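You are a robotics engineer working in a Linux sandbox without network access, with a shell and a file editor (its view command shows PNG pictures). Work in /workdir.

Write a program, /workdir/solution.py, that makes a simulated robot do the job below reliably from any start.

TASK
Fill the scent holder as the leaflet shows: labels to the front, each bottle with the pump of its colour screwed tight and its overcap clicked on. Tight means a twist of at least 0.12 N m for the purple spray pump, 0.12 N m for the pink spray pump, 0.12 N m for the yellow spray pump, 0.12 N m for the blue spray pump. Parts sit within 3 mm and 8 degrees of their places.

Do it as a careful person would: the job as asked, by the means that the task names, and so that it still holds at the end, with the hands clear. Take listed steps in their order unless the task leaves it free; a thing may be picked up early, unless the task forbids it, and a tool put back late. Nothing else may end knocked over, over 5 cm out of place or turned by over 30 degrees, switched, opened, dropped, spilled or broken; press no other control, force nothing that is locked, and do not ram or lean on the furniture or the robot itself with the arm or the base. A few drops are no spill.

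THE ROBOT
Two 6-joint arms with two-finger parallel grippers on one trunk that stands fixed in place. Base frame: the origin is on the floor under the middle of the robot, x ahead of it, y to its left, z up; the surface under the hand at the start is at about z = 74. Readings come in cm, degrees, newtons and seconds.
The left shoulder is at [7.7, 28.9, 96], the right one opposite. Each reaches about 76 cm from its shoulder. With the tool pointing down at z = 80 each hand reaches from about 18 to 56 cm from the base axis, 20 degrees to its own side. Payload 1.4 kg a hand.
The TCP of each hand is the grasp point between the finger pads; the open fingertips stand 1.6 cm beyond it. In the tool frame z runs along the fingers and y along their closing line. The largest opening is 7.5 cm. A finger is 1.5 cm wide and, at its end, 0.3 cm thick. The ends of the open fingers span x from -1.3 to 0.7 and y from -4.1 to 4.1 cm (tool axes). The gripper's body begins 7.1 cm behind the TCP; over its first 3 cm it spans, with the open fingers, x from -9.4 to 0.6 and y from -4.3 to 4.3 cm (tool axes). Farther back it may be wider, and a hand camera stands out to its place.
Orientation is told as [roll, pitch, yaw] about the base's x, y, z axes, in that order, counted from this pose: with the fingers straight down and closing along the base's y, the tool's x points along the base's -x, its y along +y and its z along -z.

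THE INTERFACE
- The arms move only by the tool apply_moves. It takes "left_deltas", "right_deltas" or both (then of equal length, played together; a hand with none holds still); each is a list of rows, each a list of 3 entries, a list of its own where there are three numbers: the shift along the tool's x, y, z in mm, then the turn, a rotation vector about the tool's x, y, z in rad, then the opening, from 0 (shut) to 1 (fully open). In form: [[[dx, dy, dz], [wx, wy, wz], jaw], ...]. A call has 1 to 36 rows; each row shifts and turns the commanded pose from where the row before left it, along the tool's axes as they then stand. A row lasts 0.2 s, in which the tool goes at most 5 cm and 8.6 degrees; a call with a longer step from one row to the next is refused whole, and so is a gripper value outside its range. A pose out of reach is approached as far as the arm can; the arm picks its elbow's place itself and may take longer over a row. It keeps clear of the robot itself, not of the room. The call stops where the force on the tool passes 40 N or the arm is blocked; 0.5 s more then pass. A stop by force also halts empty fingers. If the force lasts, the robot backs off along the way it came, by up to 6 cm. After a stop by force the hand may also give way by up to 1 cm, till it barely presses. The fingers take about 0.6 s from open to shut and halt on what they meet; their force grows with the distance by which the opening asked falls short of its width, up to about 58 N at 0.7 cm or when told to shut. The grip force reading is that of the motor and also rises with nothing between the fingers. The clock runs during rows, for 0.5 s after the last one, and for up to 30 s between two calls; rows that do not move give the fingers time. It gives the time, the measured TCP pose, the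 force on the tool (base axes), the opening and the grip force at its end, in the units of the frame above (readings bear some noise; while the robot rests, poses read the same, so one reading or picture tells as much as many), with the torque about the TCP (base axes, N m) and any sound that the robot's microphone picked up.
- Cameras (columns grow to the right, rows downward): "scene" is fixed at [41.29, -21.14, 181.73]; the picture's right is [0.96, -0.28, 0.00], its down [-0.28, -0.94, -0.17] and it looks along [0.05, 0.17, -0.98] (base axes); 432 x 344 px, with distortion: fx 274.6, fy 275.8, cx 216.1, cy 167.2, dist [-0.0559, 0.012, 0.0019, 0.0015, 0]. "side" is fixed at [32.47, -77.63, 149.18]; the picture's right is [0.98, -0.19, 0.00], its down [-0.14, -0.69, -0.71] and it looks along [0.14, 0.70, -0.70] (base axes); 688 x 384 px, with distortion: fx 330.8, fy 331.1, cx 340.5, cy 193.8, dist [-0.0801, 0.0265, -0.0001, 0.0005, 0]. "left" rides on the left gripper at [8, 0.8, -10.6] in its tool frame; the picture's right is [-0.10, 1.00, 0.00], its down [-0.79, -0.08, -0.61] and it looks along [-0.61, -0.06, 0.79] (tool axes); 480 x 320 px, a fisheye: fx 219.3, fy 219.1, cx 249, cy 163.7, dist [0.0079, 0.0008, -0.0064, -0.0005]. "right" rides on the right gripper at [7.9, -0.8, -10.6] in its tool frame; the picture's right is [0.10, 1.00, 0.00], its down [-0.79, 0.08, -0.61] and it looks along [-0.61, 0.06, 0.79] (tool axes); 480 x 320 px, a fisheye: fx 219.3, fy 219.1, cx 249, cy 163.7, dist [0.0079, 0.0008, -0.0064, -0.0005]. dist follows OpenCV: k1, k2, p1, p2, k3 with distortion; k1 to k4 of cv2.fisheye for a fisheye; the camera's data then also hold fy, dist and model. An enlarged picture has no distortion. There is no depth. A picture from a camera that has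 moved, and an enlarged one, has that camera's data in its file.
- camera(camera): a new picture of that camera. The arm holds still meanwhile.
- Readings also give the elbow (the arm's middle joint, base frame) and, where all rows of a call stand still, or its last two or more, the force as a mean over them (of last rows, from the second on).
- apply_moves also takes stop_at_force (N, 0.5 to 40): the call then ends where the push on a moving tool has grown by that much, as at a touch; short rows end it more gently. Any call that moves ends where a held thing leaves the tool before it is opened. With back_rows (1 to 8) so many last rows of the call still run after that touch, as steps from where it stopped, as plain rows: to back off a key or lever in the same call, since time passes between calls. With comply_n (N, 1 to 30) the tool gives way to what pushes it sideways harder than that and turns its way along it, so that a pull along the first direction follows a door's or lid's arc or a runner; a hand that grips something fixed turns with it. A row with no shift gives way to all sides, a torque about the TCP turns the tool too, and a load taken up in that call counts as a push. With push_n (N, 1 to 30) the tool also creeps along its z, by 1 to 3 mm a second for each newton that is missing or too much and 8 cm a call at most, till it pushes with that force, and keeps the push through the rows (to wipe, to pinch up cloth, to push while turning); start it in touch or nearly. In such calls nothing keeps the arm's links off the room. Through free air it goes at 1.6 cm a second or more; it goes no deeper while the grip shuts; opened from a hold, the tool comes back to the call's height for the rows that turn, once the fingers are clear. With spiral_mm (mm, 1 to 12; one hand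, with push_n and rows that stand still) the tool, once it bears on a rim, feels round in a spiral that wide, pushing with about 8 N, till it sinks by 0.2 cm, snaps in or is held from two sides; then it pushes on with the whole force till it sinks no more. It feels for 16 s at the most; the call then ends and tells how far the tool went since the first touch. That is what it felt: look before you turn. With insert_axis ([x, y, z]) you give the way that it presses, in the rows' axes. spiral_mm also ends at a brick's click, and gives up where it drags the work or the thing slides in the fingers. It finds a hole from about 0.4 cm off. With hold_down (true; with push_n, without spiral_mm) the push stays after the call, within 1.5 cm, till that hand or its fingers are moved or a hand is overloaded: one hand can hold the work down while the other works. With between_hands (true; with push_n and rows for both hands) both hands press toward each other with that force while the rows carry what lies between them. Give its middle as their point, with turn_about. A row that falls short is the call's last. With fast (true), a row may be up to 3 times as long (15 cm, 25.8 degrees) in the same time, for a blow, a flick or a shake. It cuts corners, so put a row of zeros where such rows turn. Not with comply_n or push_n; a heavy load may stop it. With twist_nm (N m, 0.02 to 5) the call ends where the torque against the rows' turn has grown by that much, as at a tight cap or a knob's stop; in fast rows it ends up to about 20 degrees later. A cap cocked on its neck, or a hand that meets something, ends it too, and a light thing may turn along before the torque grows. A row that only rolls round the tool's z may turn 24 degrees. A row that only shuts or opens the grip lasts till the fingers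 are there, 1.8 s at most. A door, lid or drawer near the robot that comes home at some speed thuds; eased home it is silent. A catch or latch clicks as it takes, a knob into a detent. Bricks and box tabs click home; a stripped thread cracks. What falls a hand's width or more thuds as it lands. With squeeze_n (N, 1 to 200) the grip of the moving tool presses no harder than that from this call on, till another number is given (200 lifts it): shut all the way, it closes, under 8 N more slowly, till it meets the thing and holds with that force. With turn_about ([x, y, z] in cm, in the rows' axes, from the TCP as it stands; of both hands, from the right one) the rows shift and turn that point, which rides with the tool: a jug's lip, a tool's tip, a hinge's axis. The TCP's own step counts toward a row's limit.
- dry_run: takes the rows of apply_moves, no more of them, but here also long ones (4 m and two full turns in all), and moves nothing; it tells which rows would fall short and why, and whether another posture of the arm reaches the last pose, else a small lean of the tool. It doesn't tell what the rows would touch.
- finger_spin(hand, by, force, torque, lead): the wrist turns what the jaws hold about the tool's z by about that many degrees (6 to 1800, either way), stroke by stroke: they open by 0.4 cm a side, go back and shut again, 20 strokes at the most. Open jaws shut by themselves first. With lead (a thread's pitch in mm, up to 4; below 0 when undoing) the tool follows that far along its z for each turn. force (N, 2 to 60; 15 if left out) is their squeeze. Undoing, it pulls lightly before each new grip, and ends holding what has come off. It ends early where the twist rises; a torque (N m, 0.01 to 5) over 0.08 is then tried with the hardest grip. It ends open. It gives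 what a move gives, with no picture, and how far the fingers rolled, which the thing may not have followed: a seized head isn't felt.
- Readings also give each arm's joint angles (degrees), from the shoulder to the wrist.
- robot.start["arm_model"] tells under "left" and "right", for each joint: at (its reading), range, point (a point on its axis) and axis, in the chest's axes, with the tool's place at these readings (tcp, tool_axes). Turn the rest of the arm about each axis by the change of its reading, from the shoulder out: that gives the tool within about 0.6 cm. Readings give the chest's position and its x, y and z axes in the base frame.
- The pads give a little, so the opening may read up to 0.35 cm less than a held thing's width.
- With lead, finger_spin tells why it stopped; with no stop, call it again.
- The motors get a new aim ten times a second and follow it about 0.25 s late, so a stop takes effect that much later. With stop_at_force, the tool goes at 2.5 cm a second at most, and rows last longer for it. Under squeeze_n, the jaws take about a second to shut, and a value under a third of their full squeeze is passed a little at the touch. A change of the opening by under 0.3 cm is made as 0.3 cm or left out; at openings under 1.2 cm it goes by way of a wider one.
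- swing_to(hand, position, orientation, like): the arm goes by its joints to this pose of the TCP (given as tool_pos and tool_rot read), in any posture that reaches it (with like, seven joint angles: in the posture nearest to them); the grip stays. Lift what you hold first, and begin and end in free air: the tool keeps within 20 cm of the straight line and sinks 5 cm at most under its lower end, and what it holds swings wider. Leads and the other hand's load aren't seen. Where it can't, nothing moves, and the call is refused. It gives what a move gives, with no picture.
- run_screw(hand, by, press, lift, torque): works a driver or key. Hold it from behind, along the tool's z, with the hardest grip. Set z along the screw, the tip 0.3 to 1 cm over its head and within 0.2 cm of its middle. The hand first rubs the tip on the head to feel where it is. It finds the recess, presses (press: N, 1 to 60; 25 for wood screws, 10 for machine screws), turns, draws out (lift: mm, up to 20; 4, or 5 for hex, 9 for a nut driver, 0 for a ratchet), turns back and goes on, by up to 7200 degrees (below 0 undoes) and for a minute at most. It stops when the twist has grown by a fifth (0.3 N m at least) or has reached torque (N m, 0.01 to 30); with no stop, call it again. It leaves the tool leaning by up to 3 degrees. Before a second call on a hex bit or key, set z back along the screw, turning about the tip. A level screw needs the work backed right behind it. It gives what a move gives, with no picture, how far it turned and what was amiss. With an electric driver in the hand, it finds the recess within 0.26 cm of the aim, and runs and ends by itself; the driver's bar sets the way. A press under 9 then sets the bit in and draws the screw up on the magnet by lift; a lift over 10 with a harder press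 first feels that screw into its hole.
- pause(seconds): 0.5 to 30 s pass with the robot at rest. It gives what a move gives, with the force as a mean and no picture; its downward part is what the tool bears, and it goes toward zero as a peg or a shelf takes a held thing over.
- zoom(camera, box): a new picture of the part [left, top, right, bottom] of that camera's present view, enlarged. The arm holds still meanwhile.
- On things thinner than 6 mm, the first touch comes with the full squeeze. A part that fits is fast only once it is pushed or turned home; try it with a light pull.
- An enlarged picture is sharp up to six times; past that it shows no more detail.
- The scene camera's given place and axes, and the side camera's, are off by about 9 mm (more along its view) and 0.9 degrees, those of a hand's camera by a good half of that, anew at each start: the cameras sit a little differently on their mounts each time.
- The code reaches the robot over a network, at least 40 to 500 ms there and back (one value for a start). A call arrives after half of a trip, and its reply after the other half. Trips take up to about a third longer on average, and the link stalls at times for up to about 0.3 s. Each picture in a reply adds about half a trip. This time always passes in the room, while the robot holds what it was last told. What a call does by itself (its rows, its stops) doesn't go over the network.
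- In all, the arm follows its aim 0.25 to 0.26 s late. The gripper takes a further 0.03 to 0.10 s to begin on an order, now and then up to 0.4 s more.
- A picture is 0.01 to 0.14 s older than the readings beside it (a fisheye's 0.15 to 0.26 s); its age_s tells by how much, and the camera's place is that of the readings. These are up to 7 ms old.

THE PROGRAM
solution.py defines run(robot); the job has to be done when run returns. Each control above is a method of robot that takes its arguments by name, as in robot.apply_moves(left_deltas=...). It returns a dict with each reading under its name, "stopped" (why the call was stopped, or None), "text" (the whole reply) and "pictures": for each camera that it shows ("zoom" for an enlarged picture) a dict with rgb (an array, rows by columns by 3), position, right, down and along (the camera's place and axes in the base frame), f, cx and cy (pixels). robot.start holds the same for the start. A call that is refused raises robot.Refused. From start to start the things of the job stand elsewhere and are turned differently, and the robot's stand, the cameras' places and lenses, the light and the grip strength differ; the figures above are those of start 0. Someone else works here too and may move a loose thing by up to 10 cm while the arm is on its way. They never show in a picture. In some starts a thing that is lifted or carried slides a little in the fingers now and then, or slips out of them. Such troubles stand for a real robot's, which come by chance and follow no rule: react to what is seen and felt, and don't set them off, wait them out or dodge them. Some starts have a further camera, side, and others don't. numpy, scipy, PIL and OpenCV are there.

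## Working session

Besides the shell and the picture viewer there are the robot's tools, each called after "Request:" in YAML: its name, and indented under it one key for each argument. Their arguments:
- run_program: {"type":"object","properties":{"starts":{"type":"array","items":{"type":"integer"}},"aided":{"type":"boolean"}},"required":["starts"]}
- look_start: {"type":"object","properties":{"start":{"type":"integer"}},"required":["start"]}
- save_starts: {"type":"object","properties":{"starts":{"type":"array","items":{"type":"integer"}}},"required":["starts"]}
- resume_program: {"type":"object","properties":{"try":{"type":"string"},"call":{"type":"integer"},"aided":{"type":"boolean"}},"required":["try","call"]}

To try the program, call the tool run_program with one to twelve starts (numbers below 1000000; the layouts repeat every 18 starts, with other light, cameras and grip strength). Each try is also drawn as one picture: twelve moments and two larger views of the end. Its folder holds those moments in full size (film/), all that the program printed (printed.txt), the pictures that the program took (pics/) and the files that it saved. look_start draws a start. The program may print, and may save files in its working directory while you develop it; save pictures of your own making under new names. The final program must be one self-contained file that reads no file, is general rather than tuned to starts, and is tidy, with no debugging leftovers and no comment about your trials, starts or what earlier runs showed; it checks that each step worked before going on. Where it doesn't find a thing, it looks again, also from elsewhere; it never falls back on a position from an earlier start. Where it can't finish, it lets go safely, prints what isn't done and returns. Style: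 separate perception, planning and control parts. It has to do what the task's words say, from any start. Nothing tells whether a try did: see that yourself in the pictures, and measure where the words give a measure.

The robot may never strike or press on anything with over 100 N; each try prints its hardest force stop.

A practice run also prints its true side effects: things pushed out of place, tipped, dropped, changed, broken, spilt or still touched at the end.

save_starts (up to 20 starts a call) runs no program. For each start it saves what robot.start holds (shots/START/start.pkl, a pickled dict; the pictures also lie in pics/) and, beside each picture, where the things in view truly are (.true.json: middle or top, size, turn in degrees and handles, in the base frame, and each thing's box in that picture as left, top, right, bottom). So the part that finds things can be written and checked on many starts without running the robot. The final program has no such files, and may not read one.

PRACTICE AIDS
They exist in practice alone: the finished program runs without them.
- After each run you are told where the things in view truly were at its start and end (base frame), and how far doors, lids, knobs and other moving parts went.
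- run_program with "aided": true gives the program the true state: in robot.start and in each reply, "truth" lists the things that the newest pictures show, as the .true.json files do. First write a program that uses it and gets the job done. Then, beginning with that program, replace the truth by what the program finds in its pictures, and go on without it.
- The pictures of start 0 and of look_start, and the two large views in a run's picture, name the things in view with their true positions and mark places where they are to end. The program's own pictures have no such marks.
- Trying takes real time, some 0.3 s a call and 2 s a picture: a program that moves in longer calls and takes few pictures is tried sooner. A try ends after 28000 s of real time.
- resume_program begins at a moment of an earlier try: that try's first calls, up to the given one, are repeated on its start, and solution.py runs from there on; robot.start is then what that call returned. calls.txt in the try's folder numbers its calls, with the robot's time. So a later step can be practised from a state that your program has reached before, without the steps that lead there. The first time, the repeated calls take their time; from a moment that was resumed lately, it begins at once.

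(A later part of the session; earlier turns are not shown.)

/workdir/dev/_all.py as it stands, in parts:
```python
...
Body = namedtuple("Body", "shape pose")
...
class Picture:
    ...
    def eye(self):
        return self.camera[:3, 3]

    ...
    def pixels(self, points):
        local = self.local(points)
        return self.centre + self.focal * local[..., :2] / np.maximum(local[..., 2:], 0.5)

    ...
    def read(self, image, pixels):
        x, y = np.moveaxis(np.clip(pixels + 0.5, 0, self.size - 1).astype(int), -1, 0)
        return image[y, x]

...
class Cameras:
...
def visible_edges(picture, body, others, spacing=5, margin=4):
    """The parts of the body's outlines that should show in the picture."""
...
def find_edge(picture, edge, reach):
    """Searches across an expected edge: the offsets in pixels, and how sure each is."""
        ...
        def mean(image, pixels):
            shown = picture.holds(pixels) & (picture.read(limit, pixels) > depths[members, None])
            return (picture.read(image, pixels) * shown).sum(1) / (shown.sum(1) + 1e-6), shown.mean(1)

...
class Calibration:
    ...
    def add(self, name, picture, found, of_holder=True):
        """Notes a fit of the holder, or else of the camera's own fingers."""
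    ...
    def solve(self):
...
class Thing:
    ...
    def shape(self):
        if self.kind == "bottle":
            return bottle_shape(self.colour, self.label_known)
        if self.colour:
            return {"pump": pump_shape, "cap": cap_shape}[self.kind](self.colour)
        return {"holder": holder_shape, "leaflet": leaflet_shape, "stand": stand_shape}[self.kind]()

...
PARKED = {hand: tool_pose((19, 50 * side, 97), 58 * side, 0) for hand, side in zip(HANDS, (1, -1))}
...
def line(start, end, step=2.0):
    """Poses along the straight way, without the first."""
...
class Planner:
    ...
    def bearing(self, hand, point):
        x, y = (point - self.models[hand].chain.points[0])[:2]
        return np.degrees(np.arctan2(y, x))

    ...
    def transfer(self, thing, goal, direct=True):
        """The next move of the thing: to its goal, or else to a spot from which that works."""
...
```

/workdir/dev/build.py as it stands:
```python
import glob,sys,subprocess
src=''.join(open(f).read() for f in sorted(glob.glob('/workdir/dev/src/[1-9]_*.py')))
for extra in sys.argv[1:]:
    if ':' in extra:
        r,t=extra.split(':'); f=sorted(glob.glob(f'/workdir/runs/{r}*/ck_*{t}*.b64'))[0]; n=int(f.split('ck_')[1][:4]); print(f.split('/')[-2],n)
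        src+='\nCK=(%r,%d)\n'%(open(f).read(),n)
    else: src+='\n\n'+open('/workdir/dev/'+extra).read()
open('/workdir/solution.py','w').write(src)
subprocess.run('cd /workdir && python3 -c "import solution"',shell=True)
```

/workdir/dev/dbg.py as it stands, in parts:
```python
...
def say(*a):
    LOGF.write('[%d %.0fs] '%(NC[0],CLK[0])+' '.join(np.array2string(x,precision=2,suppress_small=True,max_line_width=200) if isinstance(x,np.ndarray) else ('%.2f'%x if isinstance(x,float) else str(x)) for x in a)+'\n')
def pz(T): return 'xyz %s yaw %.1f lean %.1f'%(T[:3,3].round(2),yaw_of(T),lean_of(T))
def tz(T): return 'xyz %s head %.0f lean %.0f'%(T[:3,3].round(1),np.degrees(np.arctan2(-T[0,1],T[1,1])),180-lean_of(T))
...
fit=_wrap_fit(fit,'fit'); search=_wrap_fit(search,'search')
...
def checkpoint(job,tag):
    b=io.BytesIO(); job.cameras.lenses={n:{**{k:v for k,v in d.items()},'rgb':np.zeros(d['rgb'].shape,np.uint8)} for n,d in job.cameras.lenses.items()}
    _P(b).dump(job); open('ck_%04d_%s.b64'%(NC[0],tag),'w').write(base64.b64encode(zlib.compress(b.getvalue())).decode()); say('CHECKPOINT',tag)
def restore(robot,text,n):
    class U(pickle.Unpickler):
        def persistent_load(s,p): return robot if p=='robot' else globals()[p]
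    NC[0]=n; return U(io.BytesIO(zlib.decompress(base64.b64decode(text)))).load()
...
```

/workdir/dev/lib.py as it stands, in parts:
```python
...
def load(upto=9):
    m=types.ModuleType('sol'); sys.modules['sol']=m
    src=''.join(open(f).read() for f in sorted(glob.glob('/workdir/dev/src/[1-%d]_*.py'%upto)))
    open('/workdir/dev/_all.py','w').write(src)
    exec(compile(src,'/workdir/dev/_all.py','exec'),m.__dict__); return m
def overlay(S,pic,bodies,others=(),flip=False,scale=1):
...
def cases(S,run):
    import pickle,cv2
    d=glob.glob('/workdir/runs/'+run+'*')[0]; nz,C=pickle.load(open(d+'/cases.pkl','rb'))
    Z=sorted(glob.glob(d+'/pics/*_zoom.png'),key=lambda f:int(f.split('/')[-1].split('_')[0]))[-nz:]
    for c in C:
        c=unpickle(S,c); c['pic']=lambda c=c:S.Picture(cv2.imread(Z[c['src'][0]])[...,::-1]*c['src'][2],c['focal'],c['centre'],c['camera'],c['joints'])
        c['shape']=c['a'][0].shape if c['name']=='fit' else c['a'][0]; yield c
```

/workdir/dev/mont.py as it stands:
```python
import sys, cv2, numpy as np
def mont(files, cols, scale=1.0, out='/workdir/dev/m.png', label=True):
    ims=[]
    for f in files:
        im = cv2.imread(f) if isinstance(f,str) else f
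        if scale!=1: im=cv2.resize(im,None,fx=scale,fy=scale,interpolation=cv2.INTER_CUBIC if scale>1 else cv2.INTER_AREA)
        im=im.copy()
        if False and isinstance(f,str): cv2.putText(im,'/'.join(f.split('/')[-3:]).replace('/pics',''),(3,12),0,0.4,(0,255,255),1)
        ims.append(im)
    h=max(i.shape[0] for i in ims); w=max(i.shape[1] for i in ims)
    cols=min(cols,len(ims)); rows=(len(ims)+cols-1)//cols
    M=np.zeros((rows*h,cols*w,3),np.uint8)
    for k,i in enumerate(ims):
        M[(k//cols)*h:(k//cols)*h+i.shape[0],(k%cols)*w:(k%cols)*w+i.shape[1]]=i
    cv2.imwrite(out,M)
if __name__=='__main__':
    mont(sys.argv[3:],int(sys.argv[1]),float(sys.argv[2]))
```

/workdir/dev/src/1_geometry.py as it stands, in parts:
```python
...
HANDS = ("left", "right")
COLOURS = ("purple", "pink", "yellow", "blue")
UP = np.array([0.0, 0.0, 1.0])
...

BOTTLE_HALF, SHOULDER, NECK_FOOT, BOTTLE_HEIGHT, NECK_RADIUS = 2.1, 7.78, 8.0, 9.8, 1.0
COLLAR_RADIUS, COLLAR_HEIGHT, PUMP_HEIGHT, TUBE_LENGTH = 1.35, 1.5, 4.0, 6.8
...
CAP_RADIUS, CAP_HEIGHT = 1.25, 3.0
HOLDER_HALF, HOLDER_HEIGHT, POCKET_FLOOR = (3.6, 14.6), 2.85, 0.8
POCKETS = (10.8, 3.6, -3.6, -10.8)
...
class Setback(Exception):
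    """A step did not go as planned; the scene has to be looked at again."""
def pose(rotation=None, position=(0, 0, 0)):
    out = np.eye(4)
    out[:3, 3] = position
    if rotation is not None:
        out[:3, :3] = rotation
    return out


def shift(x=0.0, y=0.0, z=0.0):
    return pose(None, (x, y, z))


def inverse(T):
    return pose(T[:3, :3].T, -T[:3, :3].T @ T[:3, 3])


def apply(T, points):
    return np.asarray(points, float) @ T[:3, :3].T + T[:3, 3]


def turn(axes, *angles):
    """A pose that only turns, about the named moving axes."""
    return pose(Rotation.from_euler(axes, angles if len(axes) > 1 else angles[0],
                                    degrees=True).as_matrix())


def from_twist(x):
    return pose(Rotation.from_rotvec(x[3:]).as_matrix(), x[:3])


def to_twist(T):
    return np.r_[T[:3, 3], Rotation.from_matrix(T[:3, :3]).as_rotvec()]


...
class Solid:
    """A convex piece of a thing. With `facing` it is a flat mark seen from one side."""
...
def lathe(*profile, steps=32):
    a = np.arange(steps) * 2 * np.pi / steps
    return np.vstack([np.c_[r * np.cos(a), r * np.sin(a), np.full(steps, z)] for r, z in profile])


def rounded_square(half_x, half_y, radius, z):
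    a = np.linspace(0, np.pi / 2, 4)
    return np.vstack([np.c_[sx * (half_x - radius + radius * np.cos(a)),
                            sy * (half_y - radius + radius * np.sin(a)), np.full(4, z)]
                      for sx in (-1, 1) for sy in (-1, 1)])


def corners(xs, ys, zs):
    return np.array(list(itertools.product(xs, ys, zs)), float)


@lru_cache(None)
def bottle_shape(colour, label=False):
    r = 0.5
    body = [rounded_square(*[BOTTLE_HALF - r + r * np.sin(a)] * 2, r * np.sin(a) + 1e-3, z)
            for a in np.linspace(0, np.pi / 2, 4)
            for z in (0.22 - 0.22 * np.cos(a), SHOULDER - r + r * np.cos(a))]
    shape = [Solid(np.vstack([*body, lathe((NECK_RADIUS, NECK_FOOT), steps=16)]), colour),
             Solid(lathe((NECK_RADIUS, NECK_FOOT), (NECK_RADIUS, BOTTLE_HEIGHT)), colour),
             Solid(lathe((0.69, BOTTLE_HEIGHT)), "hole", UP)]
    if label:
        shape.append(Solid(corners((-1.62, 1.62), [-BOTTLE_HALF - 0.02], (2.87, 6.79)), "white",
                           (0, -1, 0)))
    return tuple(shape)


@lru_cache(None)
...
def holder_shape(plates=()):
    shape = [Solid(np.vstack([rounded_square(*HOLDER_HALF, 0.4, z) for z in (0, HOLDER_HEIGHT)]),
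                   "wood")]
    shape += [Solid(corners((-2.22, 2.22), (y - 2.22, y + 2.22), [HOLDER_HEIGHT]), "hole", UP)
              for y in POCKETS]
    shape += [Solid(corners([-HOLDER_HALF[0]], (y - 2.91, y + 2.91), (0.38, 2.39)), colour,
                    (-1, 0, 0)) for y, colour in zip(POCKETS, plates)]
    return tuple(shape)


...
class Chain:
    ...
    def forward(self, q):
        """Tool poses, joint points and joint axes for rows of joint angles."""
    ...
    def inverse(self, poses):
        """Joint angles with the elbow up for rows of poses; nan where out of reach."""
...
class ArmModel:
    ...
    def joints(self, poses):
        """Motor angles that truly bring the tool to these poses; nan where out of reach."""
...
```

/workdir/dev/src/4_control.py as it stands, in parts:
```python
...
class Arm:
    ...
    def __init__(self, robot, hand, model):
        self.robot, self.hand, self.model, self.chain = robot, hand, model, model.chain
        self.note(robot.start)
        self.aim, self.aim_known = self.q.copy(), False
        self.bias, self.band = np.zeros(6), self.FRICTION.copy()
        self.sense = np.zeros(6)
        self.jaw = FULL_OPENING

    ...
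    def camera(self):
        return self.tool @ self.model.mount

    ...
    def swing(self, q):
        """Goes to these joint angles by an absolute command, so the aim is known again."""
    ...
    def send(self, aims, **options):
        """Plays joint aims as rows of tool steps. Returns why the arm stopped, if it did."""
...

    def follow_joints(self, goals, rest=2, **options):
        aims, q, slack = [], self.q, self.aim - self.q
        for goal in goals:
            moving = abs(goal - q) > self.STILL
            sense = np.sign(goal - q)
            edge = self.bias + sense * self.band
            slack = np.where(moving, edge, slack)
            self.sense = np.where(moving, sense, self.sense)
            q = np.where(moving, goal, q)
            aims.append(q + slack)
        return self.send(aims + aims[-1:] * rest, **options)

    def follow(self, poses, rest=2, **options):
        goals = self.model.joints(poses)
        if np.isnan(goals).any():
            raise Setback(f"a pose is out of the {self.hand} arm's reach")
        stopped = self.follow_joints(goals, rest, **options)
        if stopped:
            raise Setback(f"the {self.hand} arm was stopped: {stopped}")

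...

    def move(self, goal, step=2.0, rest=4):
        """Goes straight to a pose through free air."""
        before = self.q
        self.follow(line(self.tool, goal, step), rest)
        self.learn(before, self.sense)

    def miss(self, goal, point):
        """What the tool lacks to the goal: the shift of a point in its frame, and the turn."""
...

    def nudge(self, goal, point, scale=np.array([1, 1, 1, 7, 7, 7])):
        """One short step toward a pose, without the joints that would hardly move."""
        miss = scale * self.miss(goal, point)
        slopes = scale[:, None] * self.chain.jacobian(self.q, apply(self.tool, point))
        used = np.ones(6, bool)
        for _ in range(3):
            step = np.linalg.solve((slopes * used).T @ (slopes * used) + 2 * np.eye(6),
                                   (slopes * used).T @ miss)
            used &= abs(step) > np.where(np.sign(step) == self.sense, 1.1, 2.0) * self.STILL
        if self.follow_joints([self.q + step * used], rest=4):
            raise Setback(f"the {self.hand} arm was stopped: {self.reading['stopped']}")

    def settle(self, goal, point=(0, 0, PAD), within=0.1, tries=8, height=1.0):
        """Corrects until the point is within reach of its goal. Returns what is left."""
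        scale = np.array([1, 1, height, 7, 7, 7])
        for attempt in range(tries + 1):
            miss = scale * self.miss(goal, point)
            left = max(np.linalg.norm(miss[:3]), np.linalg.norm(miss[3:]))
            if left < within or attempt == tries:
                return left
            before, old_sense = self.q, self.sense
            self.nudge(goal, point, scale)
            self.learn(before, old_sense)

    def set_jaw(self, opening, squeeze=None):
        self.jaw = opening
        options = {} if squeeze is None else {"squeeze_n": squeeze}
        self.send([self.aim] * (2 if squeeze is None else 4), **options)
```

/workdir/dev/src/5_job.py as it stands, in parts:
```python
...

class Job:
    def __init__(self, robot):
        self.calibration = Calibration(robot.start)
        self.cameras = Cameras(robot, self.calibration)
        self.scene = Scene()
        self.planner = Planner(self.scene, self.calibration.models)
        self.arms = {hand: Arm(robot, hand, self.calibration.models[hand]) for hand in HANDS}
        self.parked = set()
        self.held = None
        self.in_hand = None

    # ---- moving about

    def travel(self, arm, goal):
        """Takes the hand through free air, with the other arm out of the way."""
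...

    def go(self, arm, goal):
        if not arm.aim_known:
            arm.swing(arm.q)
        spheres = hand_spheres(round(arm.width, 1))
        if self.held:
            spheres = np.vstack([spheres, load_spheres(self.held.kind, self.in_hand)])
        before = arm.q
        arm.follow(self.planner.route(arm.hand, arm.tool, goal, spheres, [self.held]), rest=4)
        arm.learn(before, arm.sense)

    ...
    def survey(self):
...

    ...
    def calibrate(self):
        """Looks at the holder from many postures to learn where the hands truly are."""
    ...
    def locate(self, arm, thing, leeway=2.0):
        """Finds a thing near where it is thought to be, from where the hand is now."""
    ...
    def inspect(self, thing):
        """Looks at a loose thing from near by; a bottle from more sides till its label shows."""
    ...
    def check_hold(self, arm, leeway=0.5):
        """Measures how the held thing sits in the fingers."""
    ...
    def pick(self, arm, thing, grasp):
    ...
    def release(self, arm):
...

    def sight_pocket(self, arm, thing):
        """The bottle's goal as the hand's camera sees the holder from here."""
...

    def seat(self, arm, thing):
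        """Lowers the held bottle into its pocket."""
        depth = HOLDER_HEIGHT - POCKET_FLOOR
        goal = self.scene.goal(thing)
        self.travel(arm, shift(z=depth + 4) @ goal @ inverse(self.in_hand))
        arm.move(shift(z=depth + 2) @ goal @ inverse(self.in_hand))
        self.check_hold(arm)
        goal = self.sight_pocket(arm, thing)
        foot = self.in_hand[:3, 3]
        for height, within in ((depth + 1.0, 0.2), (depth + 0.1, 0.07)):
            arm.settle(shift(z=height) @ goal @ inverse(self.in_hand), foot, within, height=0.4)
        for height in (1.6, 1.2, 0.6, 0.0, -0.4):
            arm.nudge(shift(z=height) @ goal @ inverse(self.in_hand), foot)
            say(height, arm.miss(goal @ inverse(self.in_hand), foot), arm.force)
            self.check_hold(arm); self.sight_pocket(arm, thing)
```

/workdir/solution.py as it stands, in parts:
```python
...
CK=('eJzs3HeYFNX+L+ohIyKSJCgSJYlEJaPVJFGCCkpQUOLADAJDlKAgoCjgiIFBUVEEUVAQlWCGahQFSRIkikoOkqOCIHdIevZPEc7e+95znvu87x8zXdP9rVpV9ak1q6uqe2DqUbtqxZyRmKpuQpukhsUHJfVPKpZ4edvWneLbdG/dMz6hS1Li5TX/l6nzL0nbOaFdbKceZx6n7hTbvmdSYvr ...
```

View /workdir/dev/m.png

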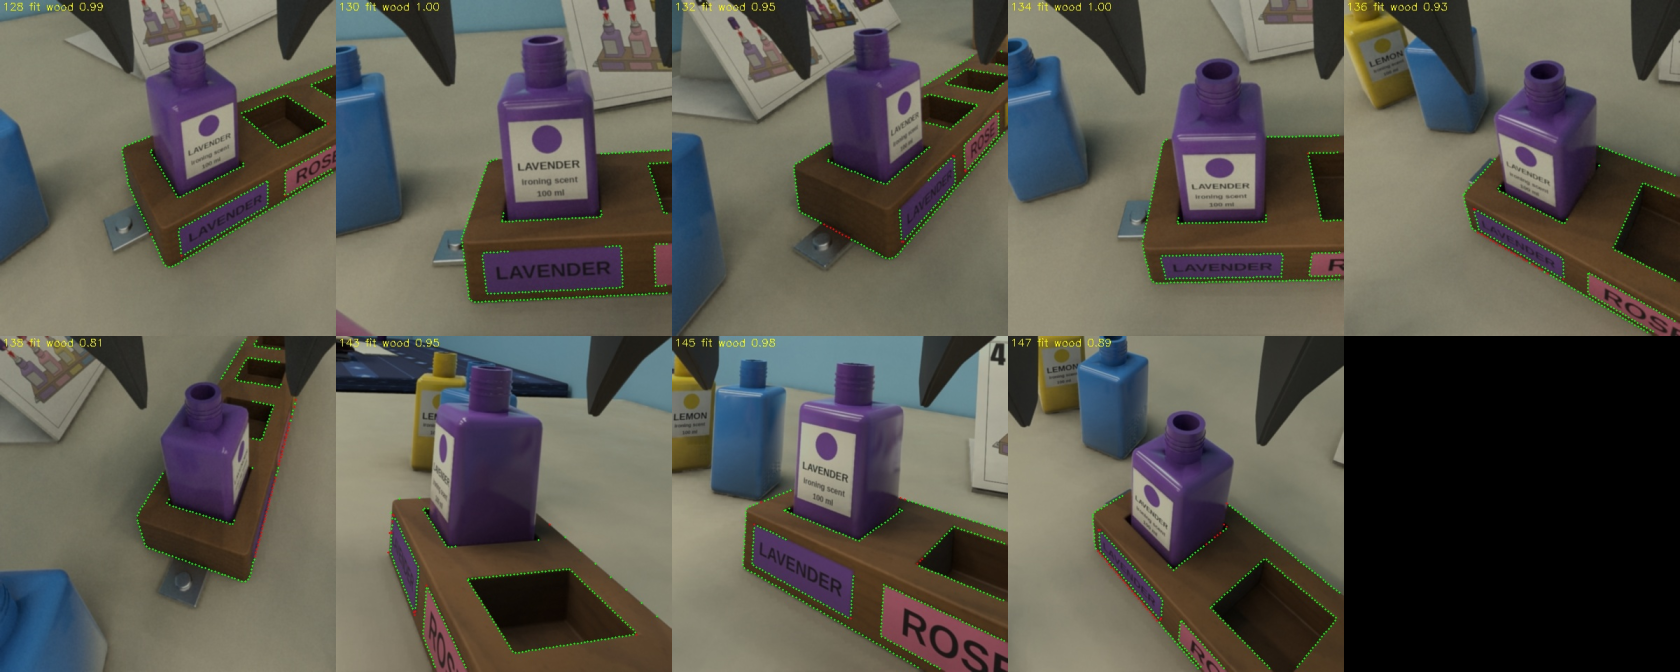

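```bash
cd /workdir/dev; cat > bundle.py <<'E'
from lib import *; S=load(); globals().update({k:v for k,v in S.__dict__.items() if not k.startswith('__')})
from mont import mont
np.set_printoptions(precision=3,suppress=True,linewidth=170)
def hulldist(pix,seen):
    h=pix[cv2.convexHull(np.float32(pix),returnPoints=False).ravel()]; d=np.roll(h,-1,0)-h; L=np.linalg.norm(d,axis=1); h,d,L=h[L>1e-3],d[L>1e-3],L[L>1e-3]
    n=d[:,::-1]*[1,-1]/L[:,None]; n*=np.sign(((h-h.mean(0))*n).sum())
    return (seen@n.T-(h*n).sum(1)).max(1)
def bundle(views,build,g,free,spread=(.5,.5,.5,1,1,1),reaches=(6,4,3,3)):
    """views: dict(p=picture,T=frame pose,o=others); build(g,v)->[Body in frame]"""
    sp=np.r_[spread[:3],np.radians(spread[3:])]; X=np.zeros((len(views),6)); g=dict(g)
    for reach in reaches:
        obs=[]
        for v,x in zip(views,X):
            T=v['T']@from_twist(x); B=[Body(b.shape,T@b.pose) for b in build(g,v)]; o=[]
            for bi,b in enumerate(B):
                for si,s in enumerate(b.shape):
                    if s.paint is None: continue
                    mute=[t if t is s else t for t in b.shape]
                    for e in visible_edges(v['p'],Body(b.shape,b.pose),[*v['o'],*[c for c in B if c is not b]]):
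                        if e.paint==s.paint and abs(hulldist(v['p'].pixels(apply(b.pose,s.points)),e.pixels)).max()<0.05:
                            off,q=find_edge(v['p'],e,reach); k=q>0.3
                            if k.any(): o.append((bi,si,(e.pixels+e.normals*off[:,None])[k],q[k]))
            obs.append(o)
        def res(B,v,x,o):
            T=v['T']@from_twist(x)
            return np.hstack([hulldist(v['p'].pixels(apply(T@B[bi].pose,B[bi].shape[si].points)),seen) for bi,si,seen,q in o])
        for it in range(3):
            n=len(free); H=np.zeros((n+X.size,)*2); b=np.zeros(len(H)); rms=[]
            for i,(v,x,o) in enumerate(zip(views,X,obs)):
                B=build(g,v); r=res(B,v,x,o); q=np.hstack([a[3] for a in o]); w=q/(1+(r/max(.7,reach/3-it*.3))**2)**2
                J=np.array([(res(build({**g,f:g[f]+.01},v),v,x,o)-r)/.01 for f in free]+[(res(B,v,x+np.eye(6)[k]*1e-3,o)-r)/1e-3 for k in range(6)]).T
                idx=np.r_[np.arange(n),n+6*i+np.arange(6)]; H[np.ix_(idx,idx)]+=J.T@(J*w[:,None])/4; b[idx]-=J.T@(w*r)/4
                H[idx[n:],idx[n:]]+=sp**-2; b[idx[n:]]-=x/sp**2; rms.append(np.median(abs(r)))
            H[np.arange(n),np.arange(n)]+=10; d=np.linalg.solve(H,b)
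            for f,s in zip(free,d): g[f]+=s
            X+=d[n:].reshape(-1,6)
        print(np.array(rms))
    sd=np.sqrt(np.diag(np.linalg.inv(H)))
    print(' '.join('%s=%.3f(%.3f)'%(f,g[f],s) for f,s in zip(free,sd)))
    for v,x in zip(views,X): T=v['T']@from_twist(x); v['B']=[Body(b.shape,T@b.pose) for b in build(g,v)]; v['x']=x
    return g
def show(views,cols=5,scale=0.7): mont([overlay(S,v['p'],v['B'],[*v['o'],*v['B']],1) for v in views],cols,scale)
E
cat > t10.py <<'E'
exec(open('bundle.py').read())
views=[]
for c in cases(S,'018'):
    views.append(dict(p=c['pic'](),T=c['r'].pose@shift(y=10.8),o=[b for b in c['a'][2] if b.shape[0].paint=='dark' or (b.shape[0].paint in COLOURS and b.shape[0].paint!='purple')]))
def build(g,v):
    r=g['r'];w=g['w'];rt=g['rt']
    body=[rounded_square(w-rt+rt*np.sin(a),w-rt+rt*np.sin(a),r*np.sin(a)+1e-3,z) for a in np.linspace(0,np.pi/2,4) for z in (.22*(1-np.cos(a)),g['h']-g['rz']+g['rz']*np.cos(a))]
    sh=[Solid(np.vstack(body+[lathe((1.0,g['h2']))]),'purple'),Solid(lathe((g['nr'],g['h2']),(g['nr'],g['top'])),'purple'),Solid(lathe((g['mr'],g['top'])),'hole',UP)]
    sh.append(Solid(corners((-g['lw'],g['lw']),[-w-g['lt']],(g['l0'],g['l1'])),'white',(0,-1,0)))
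    hs=[Solid(np.vstack([rounded_square(g['hx']-d,g['hy']-d,g['hr'],z) for d,z in ((g['c0'],0),(0,0.15),(0,g['H']-.15),(g['c1'],g['H']))]),'wood')]
    hs+=[Solid(corners((-g['px'],g['px']),(y-g['py'],y+g['py']),[g['H']]),'hole',UP) for y in POCKETS]
    hs+=[Solid(corners([-g['hx']-g['pt']],(y-g['pw'],y+g['pw']),(g['p0'],g['p1'])),c,(-1,0,0)) for y,c in zip(POCKETS,COLOURS)]
    return [Body(sh,shift(g['x'],g['y'],g['z'])@turn('Z',-90+10*g['yaw'])),Body(hs,shift(y=-10.8))]
g=dict(x=-.05,y=-.05,z=.8,yaw=0,r=.5,rt=.5,rz=.5,w=2.1,h=7.78,h2=8.0,nr=1.,mr=.69,top=9.8,lw=1.6,l0=2.87,l1=6.79,lt=0.02,hx=3.6,hy=14.6,hr=.4,H=2.85,px=2.22,py=2.22,pw=2.91,p0=.38,p1=2.39,pt=0.0,c0=0.02,c1=.02)
g=bundle(views,build,g,'x y yaw r rt rz w h nr mr top lw l0 l1 hx hy hr H px py pw p0 p1 c0 c1'.split())
print(np.array([np.r_[v['x'][:3],np.degrees(v['x'][3:])] for v in views])); show(views)
E
time python3 - < t10.py
```

```text
[0.122 0.152 0.148 0.144 0.162 0.246 0.162 0.128 0.176]
[0.095 0.146 0.135 0.13  0.136 0.19  0.146 0.116 0.146]
[0.096 0.131 0.135 0.12  0.13  0.159 0.138 0.103 0.145]
[0.096 0.133 0.141 0.118 0.131 0.16  0.143 0.101 0.144]
x=0.035(0.014) y=-0.061(0.009) yaw=-0.018(0.014) r=0.508(0.034) rt=0.350(0.066) rz=0.603(0.087) w=2.100(0.008) h=7.724(0.040) nr=0.972(0.010) mr=0.681(0.011) top=9.791(0.025) lw=1.607(0.006) l0=2.974(0.022) l1=6.784(0.024) hx=3.608(0.011) hy=14.595(0.016) hr=0.427(0.036) H=2.947(0.020) px=2.211(0.008) py=2.228(0.006) pw=2.904(0.007) p0=0.473(0.018) p1=2.476(0.019) c0=0.075(0.019) c1=0.023(0.013)
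[[-0.008  0.013 -0.082  0.014  0.02   0.021]
 [ 0.012  0.02  -0.091  0.142  0.004  0.24 ]
 [ 0.007  0.004 -0.092  0.045 -0.145  0.05 ]
 [-0.035  0.011 -0.048  0.019  0.161  0.042]
 [-0.042 -0.017 -0.022  0.183  0.309  0.033]
 [-0.037  0.071 -0.     0.193 -0.111  0.098]
 [ 0.017  0.015 -0.112 -0.051 -0.008 -0.013]
 [ 0.028  0.027 -0.107  0.067  0.024  0.101]
 [-0.023  0.009 -0.035  0.274  0.18   0.054]]
real	0m8.023s
user	0m8.102s
sys	0m0.128s
```

```bash
cd /workdir/dev; python3 - <<'E'
p='src/1_geometry.py'; s=open(p).read()
old=s[s.index("@lru_cache(None)\ndef bottle_shape"):s.index("@lru_cache(None)\ndef pump_shape")]
new='''@lru_cache(None)
def bottle_shape(colour, label=False):
    body = [rounded_square(*[BOTTLE_HALF - 0.35 * (1 - np.sin(a))] * 2, 0.5 * np.sin(a) + 1e-3, z)
            for a in np.linspace(0, np.pi / 2, 4)
            for z in (0.22 * (1 - np.cos(a)), SHOULDER - 0.6 * (1 - np.cos(a)))]
    shape = [Solid(np.vstack([*body, lathe((NECK_RADIUS, NECK_FOOT), steps=16)]), colour),
             Solid(lathe((NECK_RADIUS, NECK_FOOT), (NECK_RADIUS, BOTTLE_HEIGHT)), colour),
             Solid(lathe((0.68, BOTTLE_HEIGHT)), "hole", UP)]
    if label:
        shape.append(Solid(corners((-1.607, 1.607), [-BOTTLE_HALF - 0.02], (2.98, 6.79)), "white",
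                           (0, -1, 0)))
    return tuple(shape)


'''
s=s.replace(old,new)
s=s.replace("2.1, 7.78, 8.0, 9.8, 1.0","2.1, 7.73, 8.0, 9.8, 0.975")
s=s.replace("(3.6, 14.6), 2.85, 0.8","(3.6, 14.6), 2.95, 0.8")
s=s.replace("""    shape = [Solid(np.vstack([rounded_square(*HOLDER_HALF, 0.4, z) for z in (0, HOLDER_HEIGHT)]),
                   "wood")]
""","""    shape = [Solid(np.vstack([rounded_square(*np.subtract(HOLDER_HALF, inset), 0.42, z)
                              for inset, z in ((0.07, 0), (0, 0.15), (0, HOLDER_HEIGHT))]), "wood")]
""")
s=s.replace("(y - 2.91, y + 2.91), (0.38, 2.39)","(y - 2.9, y + 2.9), (0.475, 2.48)")
open(p,'w').write(s)
E
python3 - <<'E'
from lib import *
import numpy as np, cv2
np.set_printoptions(precision=2,suppress=True)
S=load(); hs=S.holder_shape(S.COLOURS); bs=S.bottle_shape('purple',True)
C=list(cases(S,'016'))
for cb,ch in zip(C[::2],C[1::2]):
    fb=S.fit(cb['pic'](),S.Body(bs,cb['a'][0].pose),*cb['a'][1:]); a=ch['a']; fh=S.fit(ch['pic'](),S.Body(hs,a[0].pose),*a[1:])
    print(cb['n'],round(fb.score,2),round(fh.score,2),(S.inverse(fh.pose)@fb.pose)[:3,3],np.degrees(S.to_twist(S.inverse(fh.pose)@fb.pose@S.turn('Z',90))[3:]))
for c in cases(S,'012'):
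    if c['name']=='search':
        T=c['r'].pose; lab=c['n'] in (60,70,79,84,90,92)
        if c['n'] in (60,70): T=T@S.turn('Z',-90)
        f=S.fit(c['pic'](),S.Body(S.bottle_shape(c['shape'][0].paint,lab),T),(2,2,1,.7,.7,5),c['a'][3],0.3); print(c['n'],c['shape'][0].paint,round(f.score,2),f.pose[:3,3])
E
```

```text
95 0.8 0.99 [-0.06 10.91  4.58] [0.23 0.5  0.68]
104 0.81 1.0 [ 0.03 10.71  2.66] [-0.13 -0.63  0.23]
107 0.81 1.0 [ 0.21 10.63  2.52] [-0.3  -1.23  0.12]
110 0.81 0.99 [ 0.22 10.61  2.48] [-0.2  -0.49 -0.16]
113 0.89 1.0 [ 0.23 10.64  2.43] [-0.15  1.16  0.04]
116 0.86 1.0 [ 0.21 10.64  2.41] [0.14 2.07 0.27]
60 purple 0.77 [62.43 28.99 73.62]
62 pink 0.92 [34.39 13.76 73.95]
64 pink 0.78 [34.57 13.9  73.88]
66 pink 0.69 [34.42 13.77 73.88]
68 yellow 0.89 [51.97 29.24 73.73]
70 yellow 0.9 [51.88 28.97 73.76]
72 blue 0.63 [52.34 20.8  73.74]
74 blue 0.57 [52.22 21.04 73.75]
76 blue 0.67 [52.46 20.83 73.53]
79 purple 0.78 [62.44 29.22 73.49]
84 purple 0.82 [62.42 29.18 73.46]
```

```bash
cd /workdir/dev; python3 - <<'E'
s=open('t10.py').read()
s=s.replace("def build(g,v):","""C=list(cases(S,'016'))
for cb in C[0:8:2]: views.append(dict(p=cb['pic'](),T=cb['r'].pose,o=cb['a'][2],solo='purple',lab=1))
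for c in cases(S,'012'):
    T=c['r'].pose; lab=c['n'] in (60,70,79,84,90,92)
    if c['n'] in (60,70): T=T@turn('Z',-90)
    if c['n'] in (62,68,70,72,79,84,92): views.append(dict(p=c['pic'](),T=T,o=c['a'][3 if c['name']=='search' else 2],solo=c['shape'][0].paint,lab=lab))
def build(g,v):
    col=v.get('solo','purple')""")
s=s.replace("""[lathe((1.0,g['h2']))]),'purple'),Solid(lathe((g['nr'],g['h2']),(g['nr'],g['top'])),'purple')""","""[lathe((1.0,g['h2']))]),col),Solid(lathe((g['nr'],g['h2']),(g['nr'],g['top'])),col)""")
s=s.replace("    sh.append(Solid(corners((-g['lw']","    if v.get('lab',1): sh.append(Solid(corners((-g['lw']")
s=s.replace("    hs=[Solid(","    if 'solo' in v: return [Body(sh,np.eye(4))]\n    hs=[Solid(")
s=s.replace(".22*(1-np.cos(a))","g['rb']*(1-np.cos(a))+g['z0']").replace("g=dict(","g=dict(rb=.22,z0=0,").replace("'x y yaw r ","'rb z0 h2 lt x y yaw r ").replace("show(views)","show(views[9:],6,0.6)")
open('t10.py','w').write(s)
E
time python3 - < t10.py
```

```text
[0.162 0.184 0.161 0.162 0.176 0.245 0.173 0.15  0.187 0.229 0.23  0.242 0.29  0.204 0.246 0.162 0.148 0.379 0.308 0.387]
[0.121 0.18  0.164 0.154 0.139 0.218 0.151 0.134 0.156 0.279 0.257 0.281 0.227 0.176 0.211 0.125 0.125 0.285 0.285 0.384]
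[0.115 0.157 0.157 0.134 0.124 0.183 0.14  0.12  0.143 0.26  0.245 0.241 0.247 0.155 0.155 0.142 0.129 0.247 0.279 0.207]
[0.114 0.155 0.153 0.13  0.127 0.176 0.147 0.116 0.141 0.26  0.263 0.223 0.249 0.153 0.158 0.134 0.124 0.21  0.265 0.178]
rb=0.607(0.082) z0=-0.062(0.048) h2=7.841(0.316) lt=0.034(0.011) x=0.049(0.014) y=-0.060(0.010) yaw=-0.017(0.015) r=0.505(0.030) rt=0.480(0.058) rz=0.503(0.045) w=2.095(0.007) h=7.769(0.033) nr=0.973(0.005) mr=0.681(0.008) top=9.794(0.024) lw=1.605(0.004) l0=2.966(0.023) l1=6.798(0.024) hx=3.609(0.010) hy=14.599(0.016) hr=0.432(0.036) H=2.948(0.021) px=2.208(0.008) py=2.228(0.006) pw=2.904(0.007) p0=0.473(0.019) p1=2.482(0.019) c0=0.074(0.019) c1=0.028(0.013)
[[ 0.001  0.009 -0.086  0.009 -0.083  0.01 ]
 [ 0.022  0.019 -0.095  0.148 -0.071  0.24 ]
 [ 0.018 -0.007 -0.1    0.03  -0.228  0.035]
 [-0.028  0.01  -0.05   0.034  0.042  0.044]
 [-0.036 -0.014 -0.025  0.207  0.208  0.044]
 [-0.03   0.065 -0.007  0.185 -0.205  0.096]
 [ 0.019  0.017 -0.113 -0.041 -0.071 -0.004]
 [ 0.042  0.04  -0.112  0.111 -0.06   0.163]
 [-0.019  0.013 -0.032  0.331  0.079  0.077]
 [-0.014 -0.116  0.007 -0.361 -0.03   0.293]
 [-0.012 -0.125  0.001 -0.462 -0.046  0.287]
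 [-0.009 -0.115  0.005 -0.387 -0.054  0.188]
 [-0.003 -0.101  0.    -0.414 -0.087  0.156]
 [-0.003  0.092  0.133 -0.371 -0.037 -0.046]
 [-0.028  0.101  0.143 -0.238 -0.117  0.09 ]
 [-0.044 -0.059  0.078  0.021  0.052  0.021]
 [-0.1    0.057  0.131 -0.086 -0.179  0.16 ]
 [-0.001 -0.111  0.055  0.468 -0.01   0.291]
 [-0.016 -0.064 -0.035  0.228  0.122  0.263]
 [-0.013 -0.056 -0.016  0.461  0.092  0.386]]
real	0m13.348s
user	0m18.782s
sys	0m0.200s
```

View /workdir/dev/m.png

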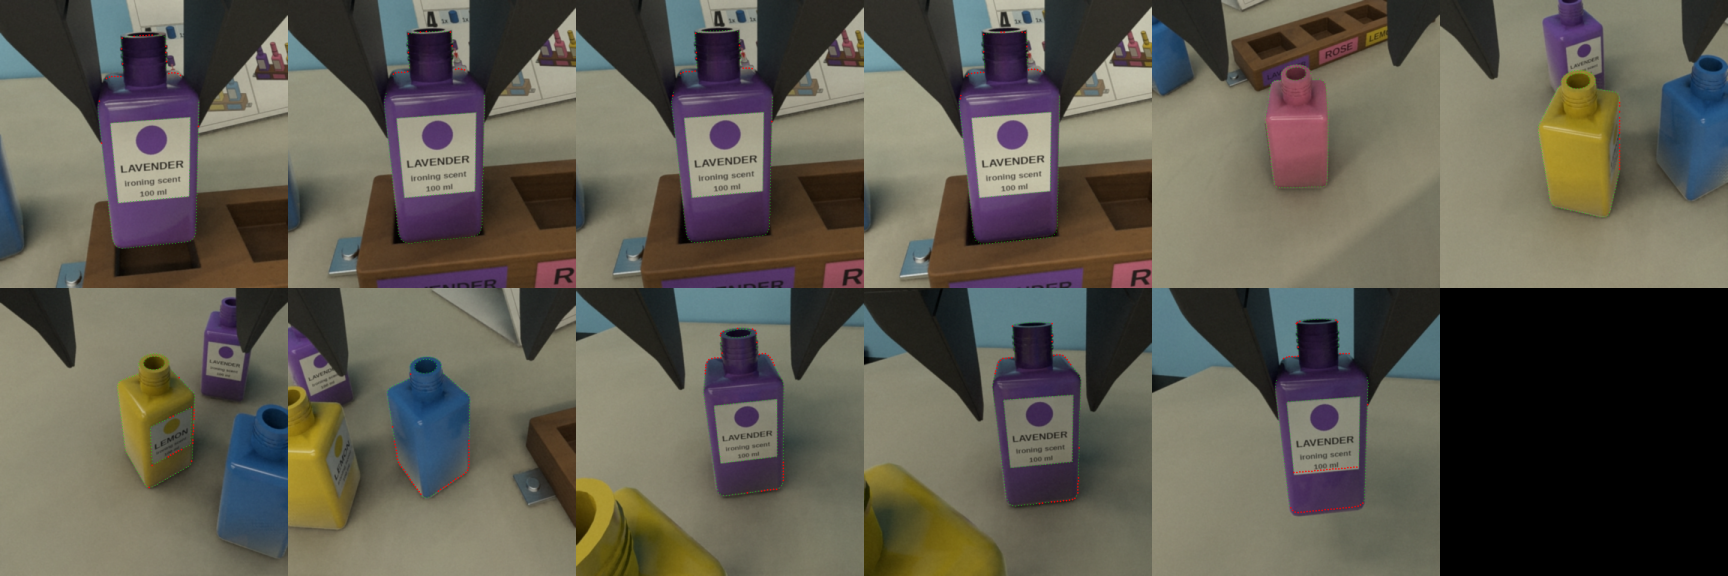

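```bash
cd /workdir/dev; python3 - <<'E'
p='src/1_geometry.py'; s=open(p).read()
old=s[s.index("    body = [rounded_square(*[BOTTLE_HALF"):s.index("    shape = [Solid(np.vstack([*body, lathe((NECK_RADIUS")]
new='''    r = 0.5
    body = [rounded_square(*[BOTTLE_HALF - r + r * np.sin(a)] * 2, r * np.sin(a) + 1e-3, z)
            for a in np.linspace(0, np.pi / 2, 4)
            for z in (r - r * np.cos(a), SHOULDER - r + r * np.cos(a))]
'''
s=s.replace(old,new).replace("2.1, 7.73, 8.0, 9.8, 0.975","2.1, 7.78, 7.85, 9.8, 0.975")
s=s.replace("corners((-1.607, 1.607), [-BOTTLE_HALF - 0.02], (2.98, 6.79))","corners((-1.605, 1.605), [-BOTTLE_HALF - 0.03], (2.97, 6.8))")
s=s.replace("np.vstack([*body, lathe((NECK_RADIUS, NECK_FOOT), steps=16)])","np.vstack(body)").replace("(NECK_RADIUS, NECK_FOOT), (NECK","(NECK_RADIUS, SHOULDER), (NECK")
s=s.replace("BOTTLE_HALF, SHOULDER, NECK_FOOT, BOTTLE_HEIGHT, NECK_RADIUS = 2.1, 7.78, 7.85, 9.8, 0.975","BOTTLE_HALF, SHOULDER, BOTTLE_HEIGHT, NECK_RADIUS = 2.1, 7.78, 9.8, 0.975")
open(p,'w').write(s)
E
grep -n "NECK_FOOT" src/*; cat > x3.py <<'E'
@guarded
def run(robot):
    job=restore(robot,*CK); sc=job.scene; arm=job.arms['left']; b=job.held
    goal=shift(.3,-.2,-.15)@sc.goal(b); foot=job.in_hand[:3,3]
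    def st(t): say(t,arm.miss(goal@inverse(job.in_hand),foot)*[1,1,1,57,57,57],arm.force); 
    goal=sc.goal(b)
    st('start')
    arm.follow(line(arm.tool,shift(z=2.6)@goal@inverse(job.in_hand),1),rest=4)
    arm.settle(shift(.25,-.25,2.0)@goal@inverse(job.in_hand),foot); st('off')
    down=(arm.chain.forward(arm.aim)[0][0,:3,:3].T@-UP).tolist()
    arm.send([arm.aim]*2,push_n=8,spiral_mm=6,insert_axis=down); st('spiral'); say(arm.reading['text'][:500])
E
python3 build.py dbg.py x3.py 016:seated
```

```text
016_start7 117
```

Request:
resume_program:
  try: "016_start7"
  call: 117

```text
start 7: the program ran to its end; ended at 223 s after 7 calls; force stops 0; side effects: scent purple is still touched; picture: runs/019_start7/film.png
truly, at the start (base frame, cm): purple scent bottle middle [62.0, 29.2, 78.9], turned -67.0 degrees; pink scent bottle middle [33.8, 14.1, 78.9], turned 148.0 degrees; yellow scent bottle middle [51.4, 29.1, 78.9], turned -20.0 degrees; blue scent bottle middle [51.7, 21.2, 78.9], turned 110.0 degrees; purple spray pump middle [52.8, -36.0, 80.0], turned -97.0 degrees; purple overcap middle [33.9, -17.8, 75.5], turned -65.0 degrees; pink spray pump middle [54.1, -24.9, 80.0], turned -97.0 degrees; pink overcap middle [38.9, -35.9, 75.5], turned -63.0 degrees; yellow spray pump middle [52.1, -41.6, 80.0], turned -97.0 degrees; yellow overcap middle [38.3, -23.9, 75.5], turned -83.0 degrees; blue spray pump middle [53.4, -30.5, 80.0], turned -97.0 degrees; blue overcap middle [43.4, -41.7, 75.5], turned -103.0 degrees; pump stand middle [53.1, -33.3, 77.7], turned -97.0 degrees
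truly, at the end (base frame, cm): purple scent bottle middle [49.6, 8.6, 82.0], turned -88.0 degrees; pink scent bottle middle [33.8, 14.1, 78.9], turned 148.0 degrees; yellow scent bottle middle [51.4, 29.1, 78.9], turned -20.0 degrees; blue scent bottle middle [51.7, 21.2, 78.9], turned 110.0 degrees; purple spray pump middle [52.8, -36.0, 80.0], turned -97.0 degrees; purple overcap middle [33.9, -17.8, 75.5], turned -65.0 degrees; pink spray pump middle [54.1, -24.9, 80.0], turned -97.0 degrees; pink overcap middle [38.9, -35.9, 75.5], turned -63.0 degrees; yellow spray pump middle [52.1, -41.6, 80.0], turned -97.0 degrees; yellow overcap middle [38.3, -23.9, 75.5], turned -83.0 degrees; blue spray pump middle [53.4, -30.5, 80.0], turned -97.0 degrees; blue overcap middle [43.4, -41.7, 75.5], turned -103.0 degrees; leaflet middle [79.2, -9.4, 87.3], turned -73.0 degrees; pump stand middle [53.1, -33.3, 77.7], turned -97.0 degrees
```

```bash
cd /workdir/runs/019*; cut -c1-400 log.txt
```

```text
[117 0s] start [-0.25  0.2  -1.36 -0.3  -1.35  0.04] [-1.8  0.6 11. ]
[123 205s]     settle [-0.14 -0.01 -1.04] -> [-0.07 -0.03 -0.02] 0.08 in 5
[123 205s] off [-0.32  0.22 -2.02  0.04 -0.08 -0.4 ] [-3.3  3.1 -0.7]
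[124 223s] spiral [-2.91  1.34 -1.84  6.05 10.3  -2.94] [-8.   2.5 12.4]
[124 223s] clock: 223.4
left_tool_pos: [49.62, 9.28, 82.62]
left_tool_rot: [-9.1, -42.9, 8.9]
left_wrist_force: [-8.0, 2.5, 12.4]
left_mean force: [-0.08, 0.45, 7.95]
left_ft_torque: [0.02, 0.07, -0.01]
left_gripper_width: 4.07
left_grasp_force: 23.6
left_joint angles: [28.7, 30.8, 0.0, 110.7, -2.5, 106.6, 27.8]
left_elbow: [19.61, 22.51, 118.71]
right_tool_pos: [18.85, -49.61, 97.34]
right_tool_rot: [0.3, 1.1, -59.8]
right_wrist_force: [1.2, -0.7, -0.1]
right_mean force: [0.77, -0.9, -0.14]
right_ft_torqu
[124 223s] END real 33 s
```

```bash
cd /workdir/dev; python3 - <<'E'
p='src/4_control.py'; s=open(p).read()
old=s[s.index("    def follow_joints("):s.index("    def move(")]
new='''    def follow_joints(self, goals, rest=3, **options):
        """Drives the joints through these angles; at the end they ease off, lest they creep."""
        aims, q, slack = [], self.q, self.aim - self.q
        for goal in goals:
            moving = abs(goal - q) > self.STILL
            sense = np.sign(goal - q)
            slack = np.where(moving, self.bias + sense * self.band, slack)
            self.sense = np.where(moving, sense, self.sense)
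            q = np.where(moving, goal, q)
            aims.append(q + slack)
        self.drive = aims[-1]
        eased = q + self.bias + np.clip(slack - self.bias, -0.4 * self.band, 0.4 * self.band)
        stopped = self.send(aims + [self.drive] * rest + [eased], **options)
        if stopped:
            raise Setback(f"the {self.hand} arm was stopped: {stopped}")

    def follow(self, poses, rest=3, **options):
        goals = self.model.joints(poses)
        if np.isnan(goals).any():
            raise Setback(f"a pose is out of the {self.hand} arm's reach")
        self.follow_joints(goals, rest, **options)

    def learn(self, before, old_sense, driven=True):
        """Joints that have just moved freely show where their friction lets go."""
        moved = (self.q - before) * self.sense > self.STILL
        excess = (self.drive - self.q - self.bias) * self.sense - self.band
        excess = np.where(driven & (moved | (excess > 0)), excess, 0)
        widen = np.clip(self.band + excess / 2 * (old_sense == -self.sense),
                        0.5 * self.FRICTION, 1.7 * self.FRICTION) - self.band
        self.band += widen
        self.bias += (excess - widen) * self.sense

'''
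s=s.replace(old,new)
s=s.replace("def move(self, goal, step=2.0, rest=4):","def move(self, goal, step=2.0, rest=3):")
s=s.replace('''        if self.follow_joints([self.q + step * used], rest=4):
            raise Setback(f"the {self.hand} arm was stopped: {self.reading['stopped']}")
''','''        self.follow_joints([self.q + step * used])
        return used
''')
s=s.replace('''            self.nudge(goal, point, scale)
            self.learn(before, old_sense)''','''            self.learn(before, old_sense, self.nudge(goal, point, scale))''')
s=s.replace("        self.aim, self.aim_known = self.q.copy(), False\n        self.bias","        self.aim, self.drive, self.aim_known = self.q.copy(), self.q.copy(), False\n        self.bias")
s=s.replace("    def set_jaw(",'''    def height(self, goal, point):
        """How far the point still stands above its goal."""
        return -self.miss(goal, point)[2]

    def sink(self, goal, point, step=0.4, lag=0.7):
        """Goes down to the goal in short steps until it catches. Returns the height left."""
        height = asked = self.height(goal, point)
        while height > 0.1 and height - asked < lag:
            asked = min(asked, height) - step
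            self.nudge(shift(z=asked) @ goal, point)
            height = self.height(goal, point)
        return height

    def set_jaw(''')
open(p,'w').write(s)
p='src/5_job.py'; s=open(p).read()
s=s.replace("spheres, [self.held]), rest=4)","spheres, [self.held]))")
old=s[s.index("    def seat("):]
new='''    def feed(self, arm, goal, point, start):
        """Lowers the held thing to a goal; where it catches, it is lifted and tried again."""
        toward = np.radians(self.planner.bearing(arm.hand, goal[:3, 3]))
        tool, point = goal @ inverse(self.in_hand), apply(self.in_hand, point)
        along = arm.camera[:2, 2] / np.linalg.norm(arm.camera[:2, 2])
        for ahead, aside in self.SEARCH:
            target = shift(*ahead * along + aside * along[::-1] * [-1, 1]) @ tool
            arm.settle(shift(z=start) @ target, point, 0.07, height=0.4)
            height = arm.sink(target, point)
            say('feed', ahead, aside, arm.miss(tool, point)[:3], arm.force)
            if height < 0.3:
                return
            start = min(start, height + 0.4)
        raise Setback(f"the {self.held} does not go in")

    def seat(self, arm, thing):
        """Lowers the held bottle into its pocket."""
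        depth = HOLDER_HEIGHT - POCKET_FLOOR
        goal = self.scene.goal(thing)
        self.travel(arm, shift(z=depth + 4) @ goal @ inverse(self.in_hand))
        arm.move(shift(z=depth + 1.5) @ goal @ inverse(self.in_hand))
        self.check_hold(arm)
        goal = self.sight_pocket(arm, thing)
        arm.settle(shift(z=depth + 0.8) @ goal @ inverse(self.in_hand), self.in_hand[:3, 3], 0.2,
                   height=0.4)
        self.feed(arm, goal, (0, 0, 0), depth - 0.15)
        self.release(arm)

    def set_down(self, arm, spot):
        """Stands the held thing on the table."""
        tool, foot = spot @ inverse(self.in_hand), self.in_hand[:3, 3]
        self.travel(arm, shift(z=4) @ tool)
        self.check_hold(arm)
        tool = spot @ inverse(self.in_hand)
        arm.settle(shift(z=1) @ tool, foot, 0.2, height=0.5)
        arm.sink(shift(z=-1) @ tool, foot, lag=0.5)
        self.release(arm)
'''
s=s.replace(old,new)
s=s.replace("class Job:\n","""class Job:
    SEARCH = [(0, 0), (0, 0), (0.13, 0), (-0.13, 0), (0, 0.1), (0, -0.1), (0.25, 0), (-0.25, 0),
              (0.13, 0.13), (-0.13, -0.13), (0.13, -0.13), (-0.13, 0.13)]

""")
s=s.replace("        toward = np.radians(self.planner.bearing(arm.hand, goal[:3, 3]))\n","")
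open(p,'w').write(s)
E
cat > x1.py <<'E'
def bottle(job,b):
    sc=job.scene
    for k in range(4):
        job.inspect(b); plan=job.planner.transfer(b,sc.goal(b),b.label_known); arm=job.arms[plan.hand]; say(b,b.label_odds,plan.hand,plan.final,tz(plan.grasp),pz(plan.goal))
        job.pick(arm,b,plan.grasp)
        if plan.final:
            job.seat(arm,b); b.pose=sc.goal(b); job.locate(arm,b,0.6); say('SEATED',to_twist(inverse(sc.goal(b))@b.pose)*[1,1,1,57,57,57]); b.pose=sc.goal(b); return
        job.set_down(arm,plan.goal)
@guarded
def run(robot):
    job=Job(robot)
    for arm in job.arms.values():
        arm.swing(arm.model.joints(PARKED[arm.hand])[0]); job.parked.add(arm.hand)
    job.survey(); job.calibrate(); sc=job.scene
    for h in HANDS: e=job.calibration.models[h].errors; say(h,np.degrees(e[:9]),e[9:15],np.degrees(e[15:]))
    for t in sc.things: say(t,pz(t.pose) if t.pose is not None else None)
    checkpoint(job,'cal')
    for c in sc.order: bottle(job,sc.bottles[c]); checkpoint(job,c)
E
python3 build.py dbg.py x1.py
```

```text
(no output)
```

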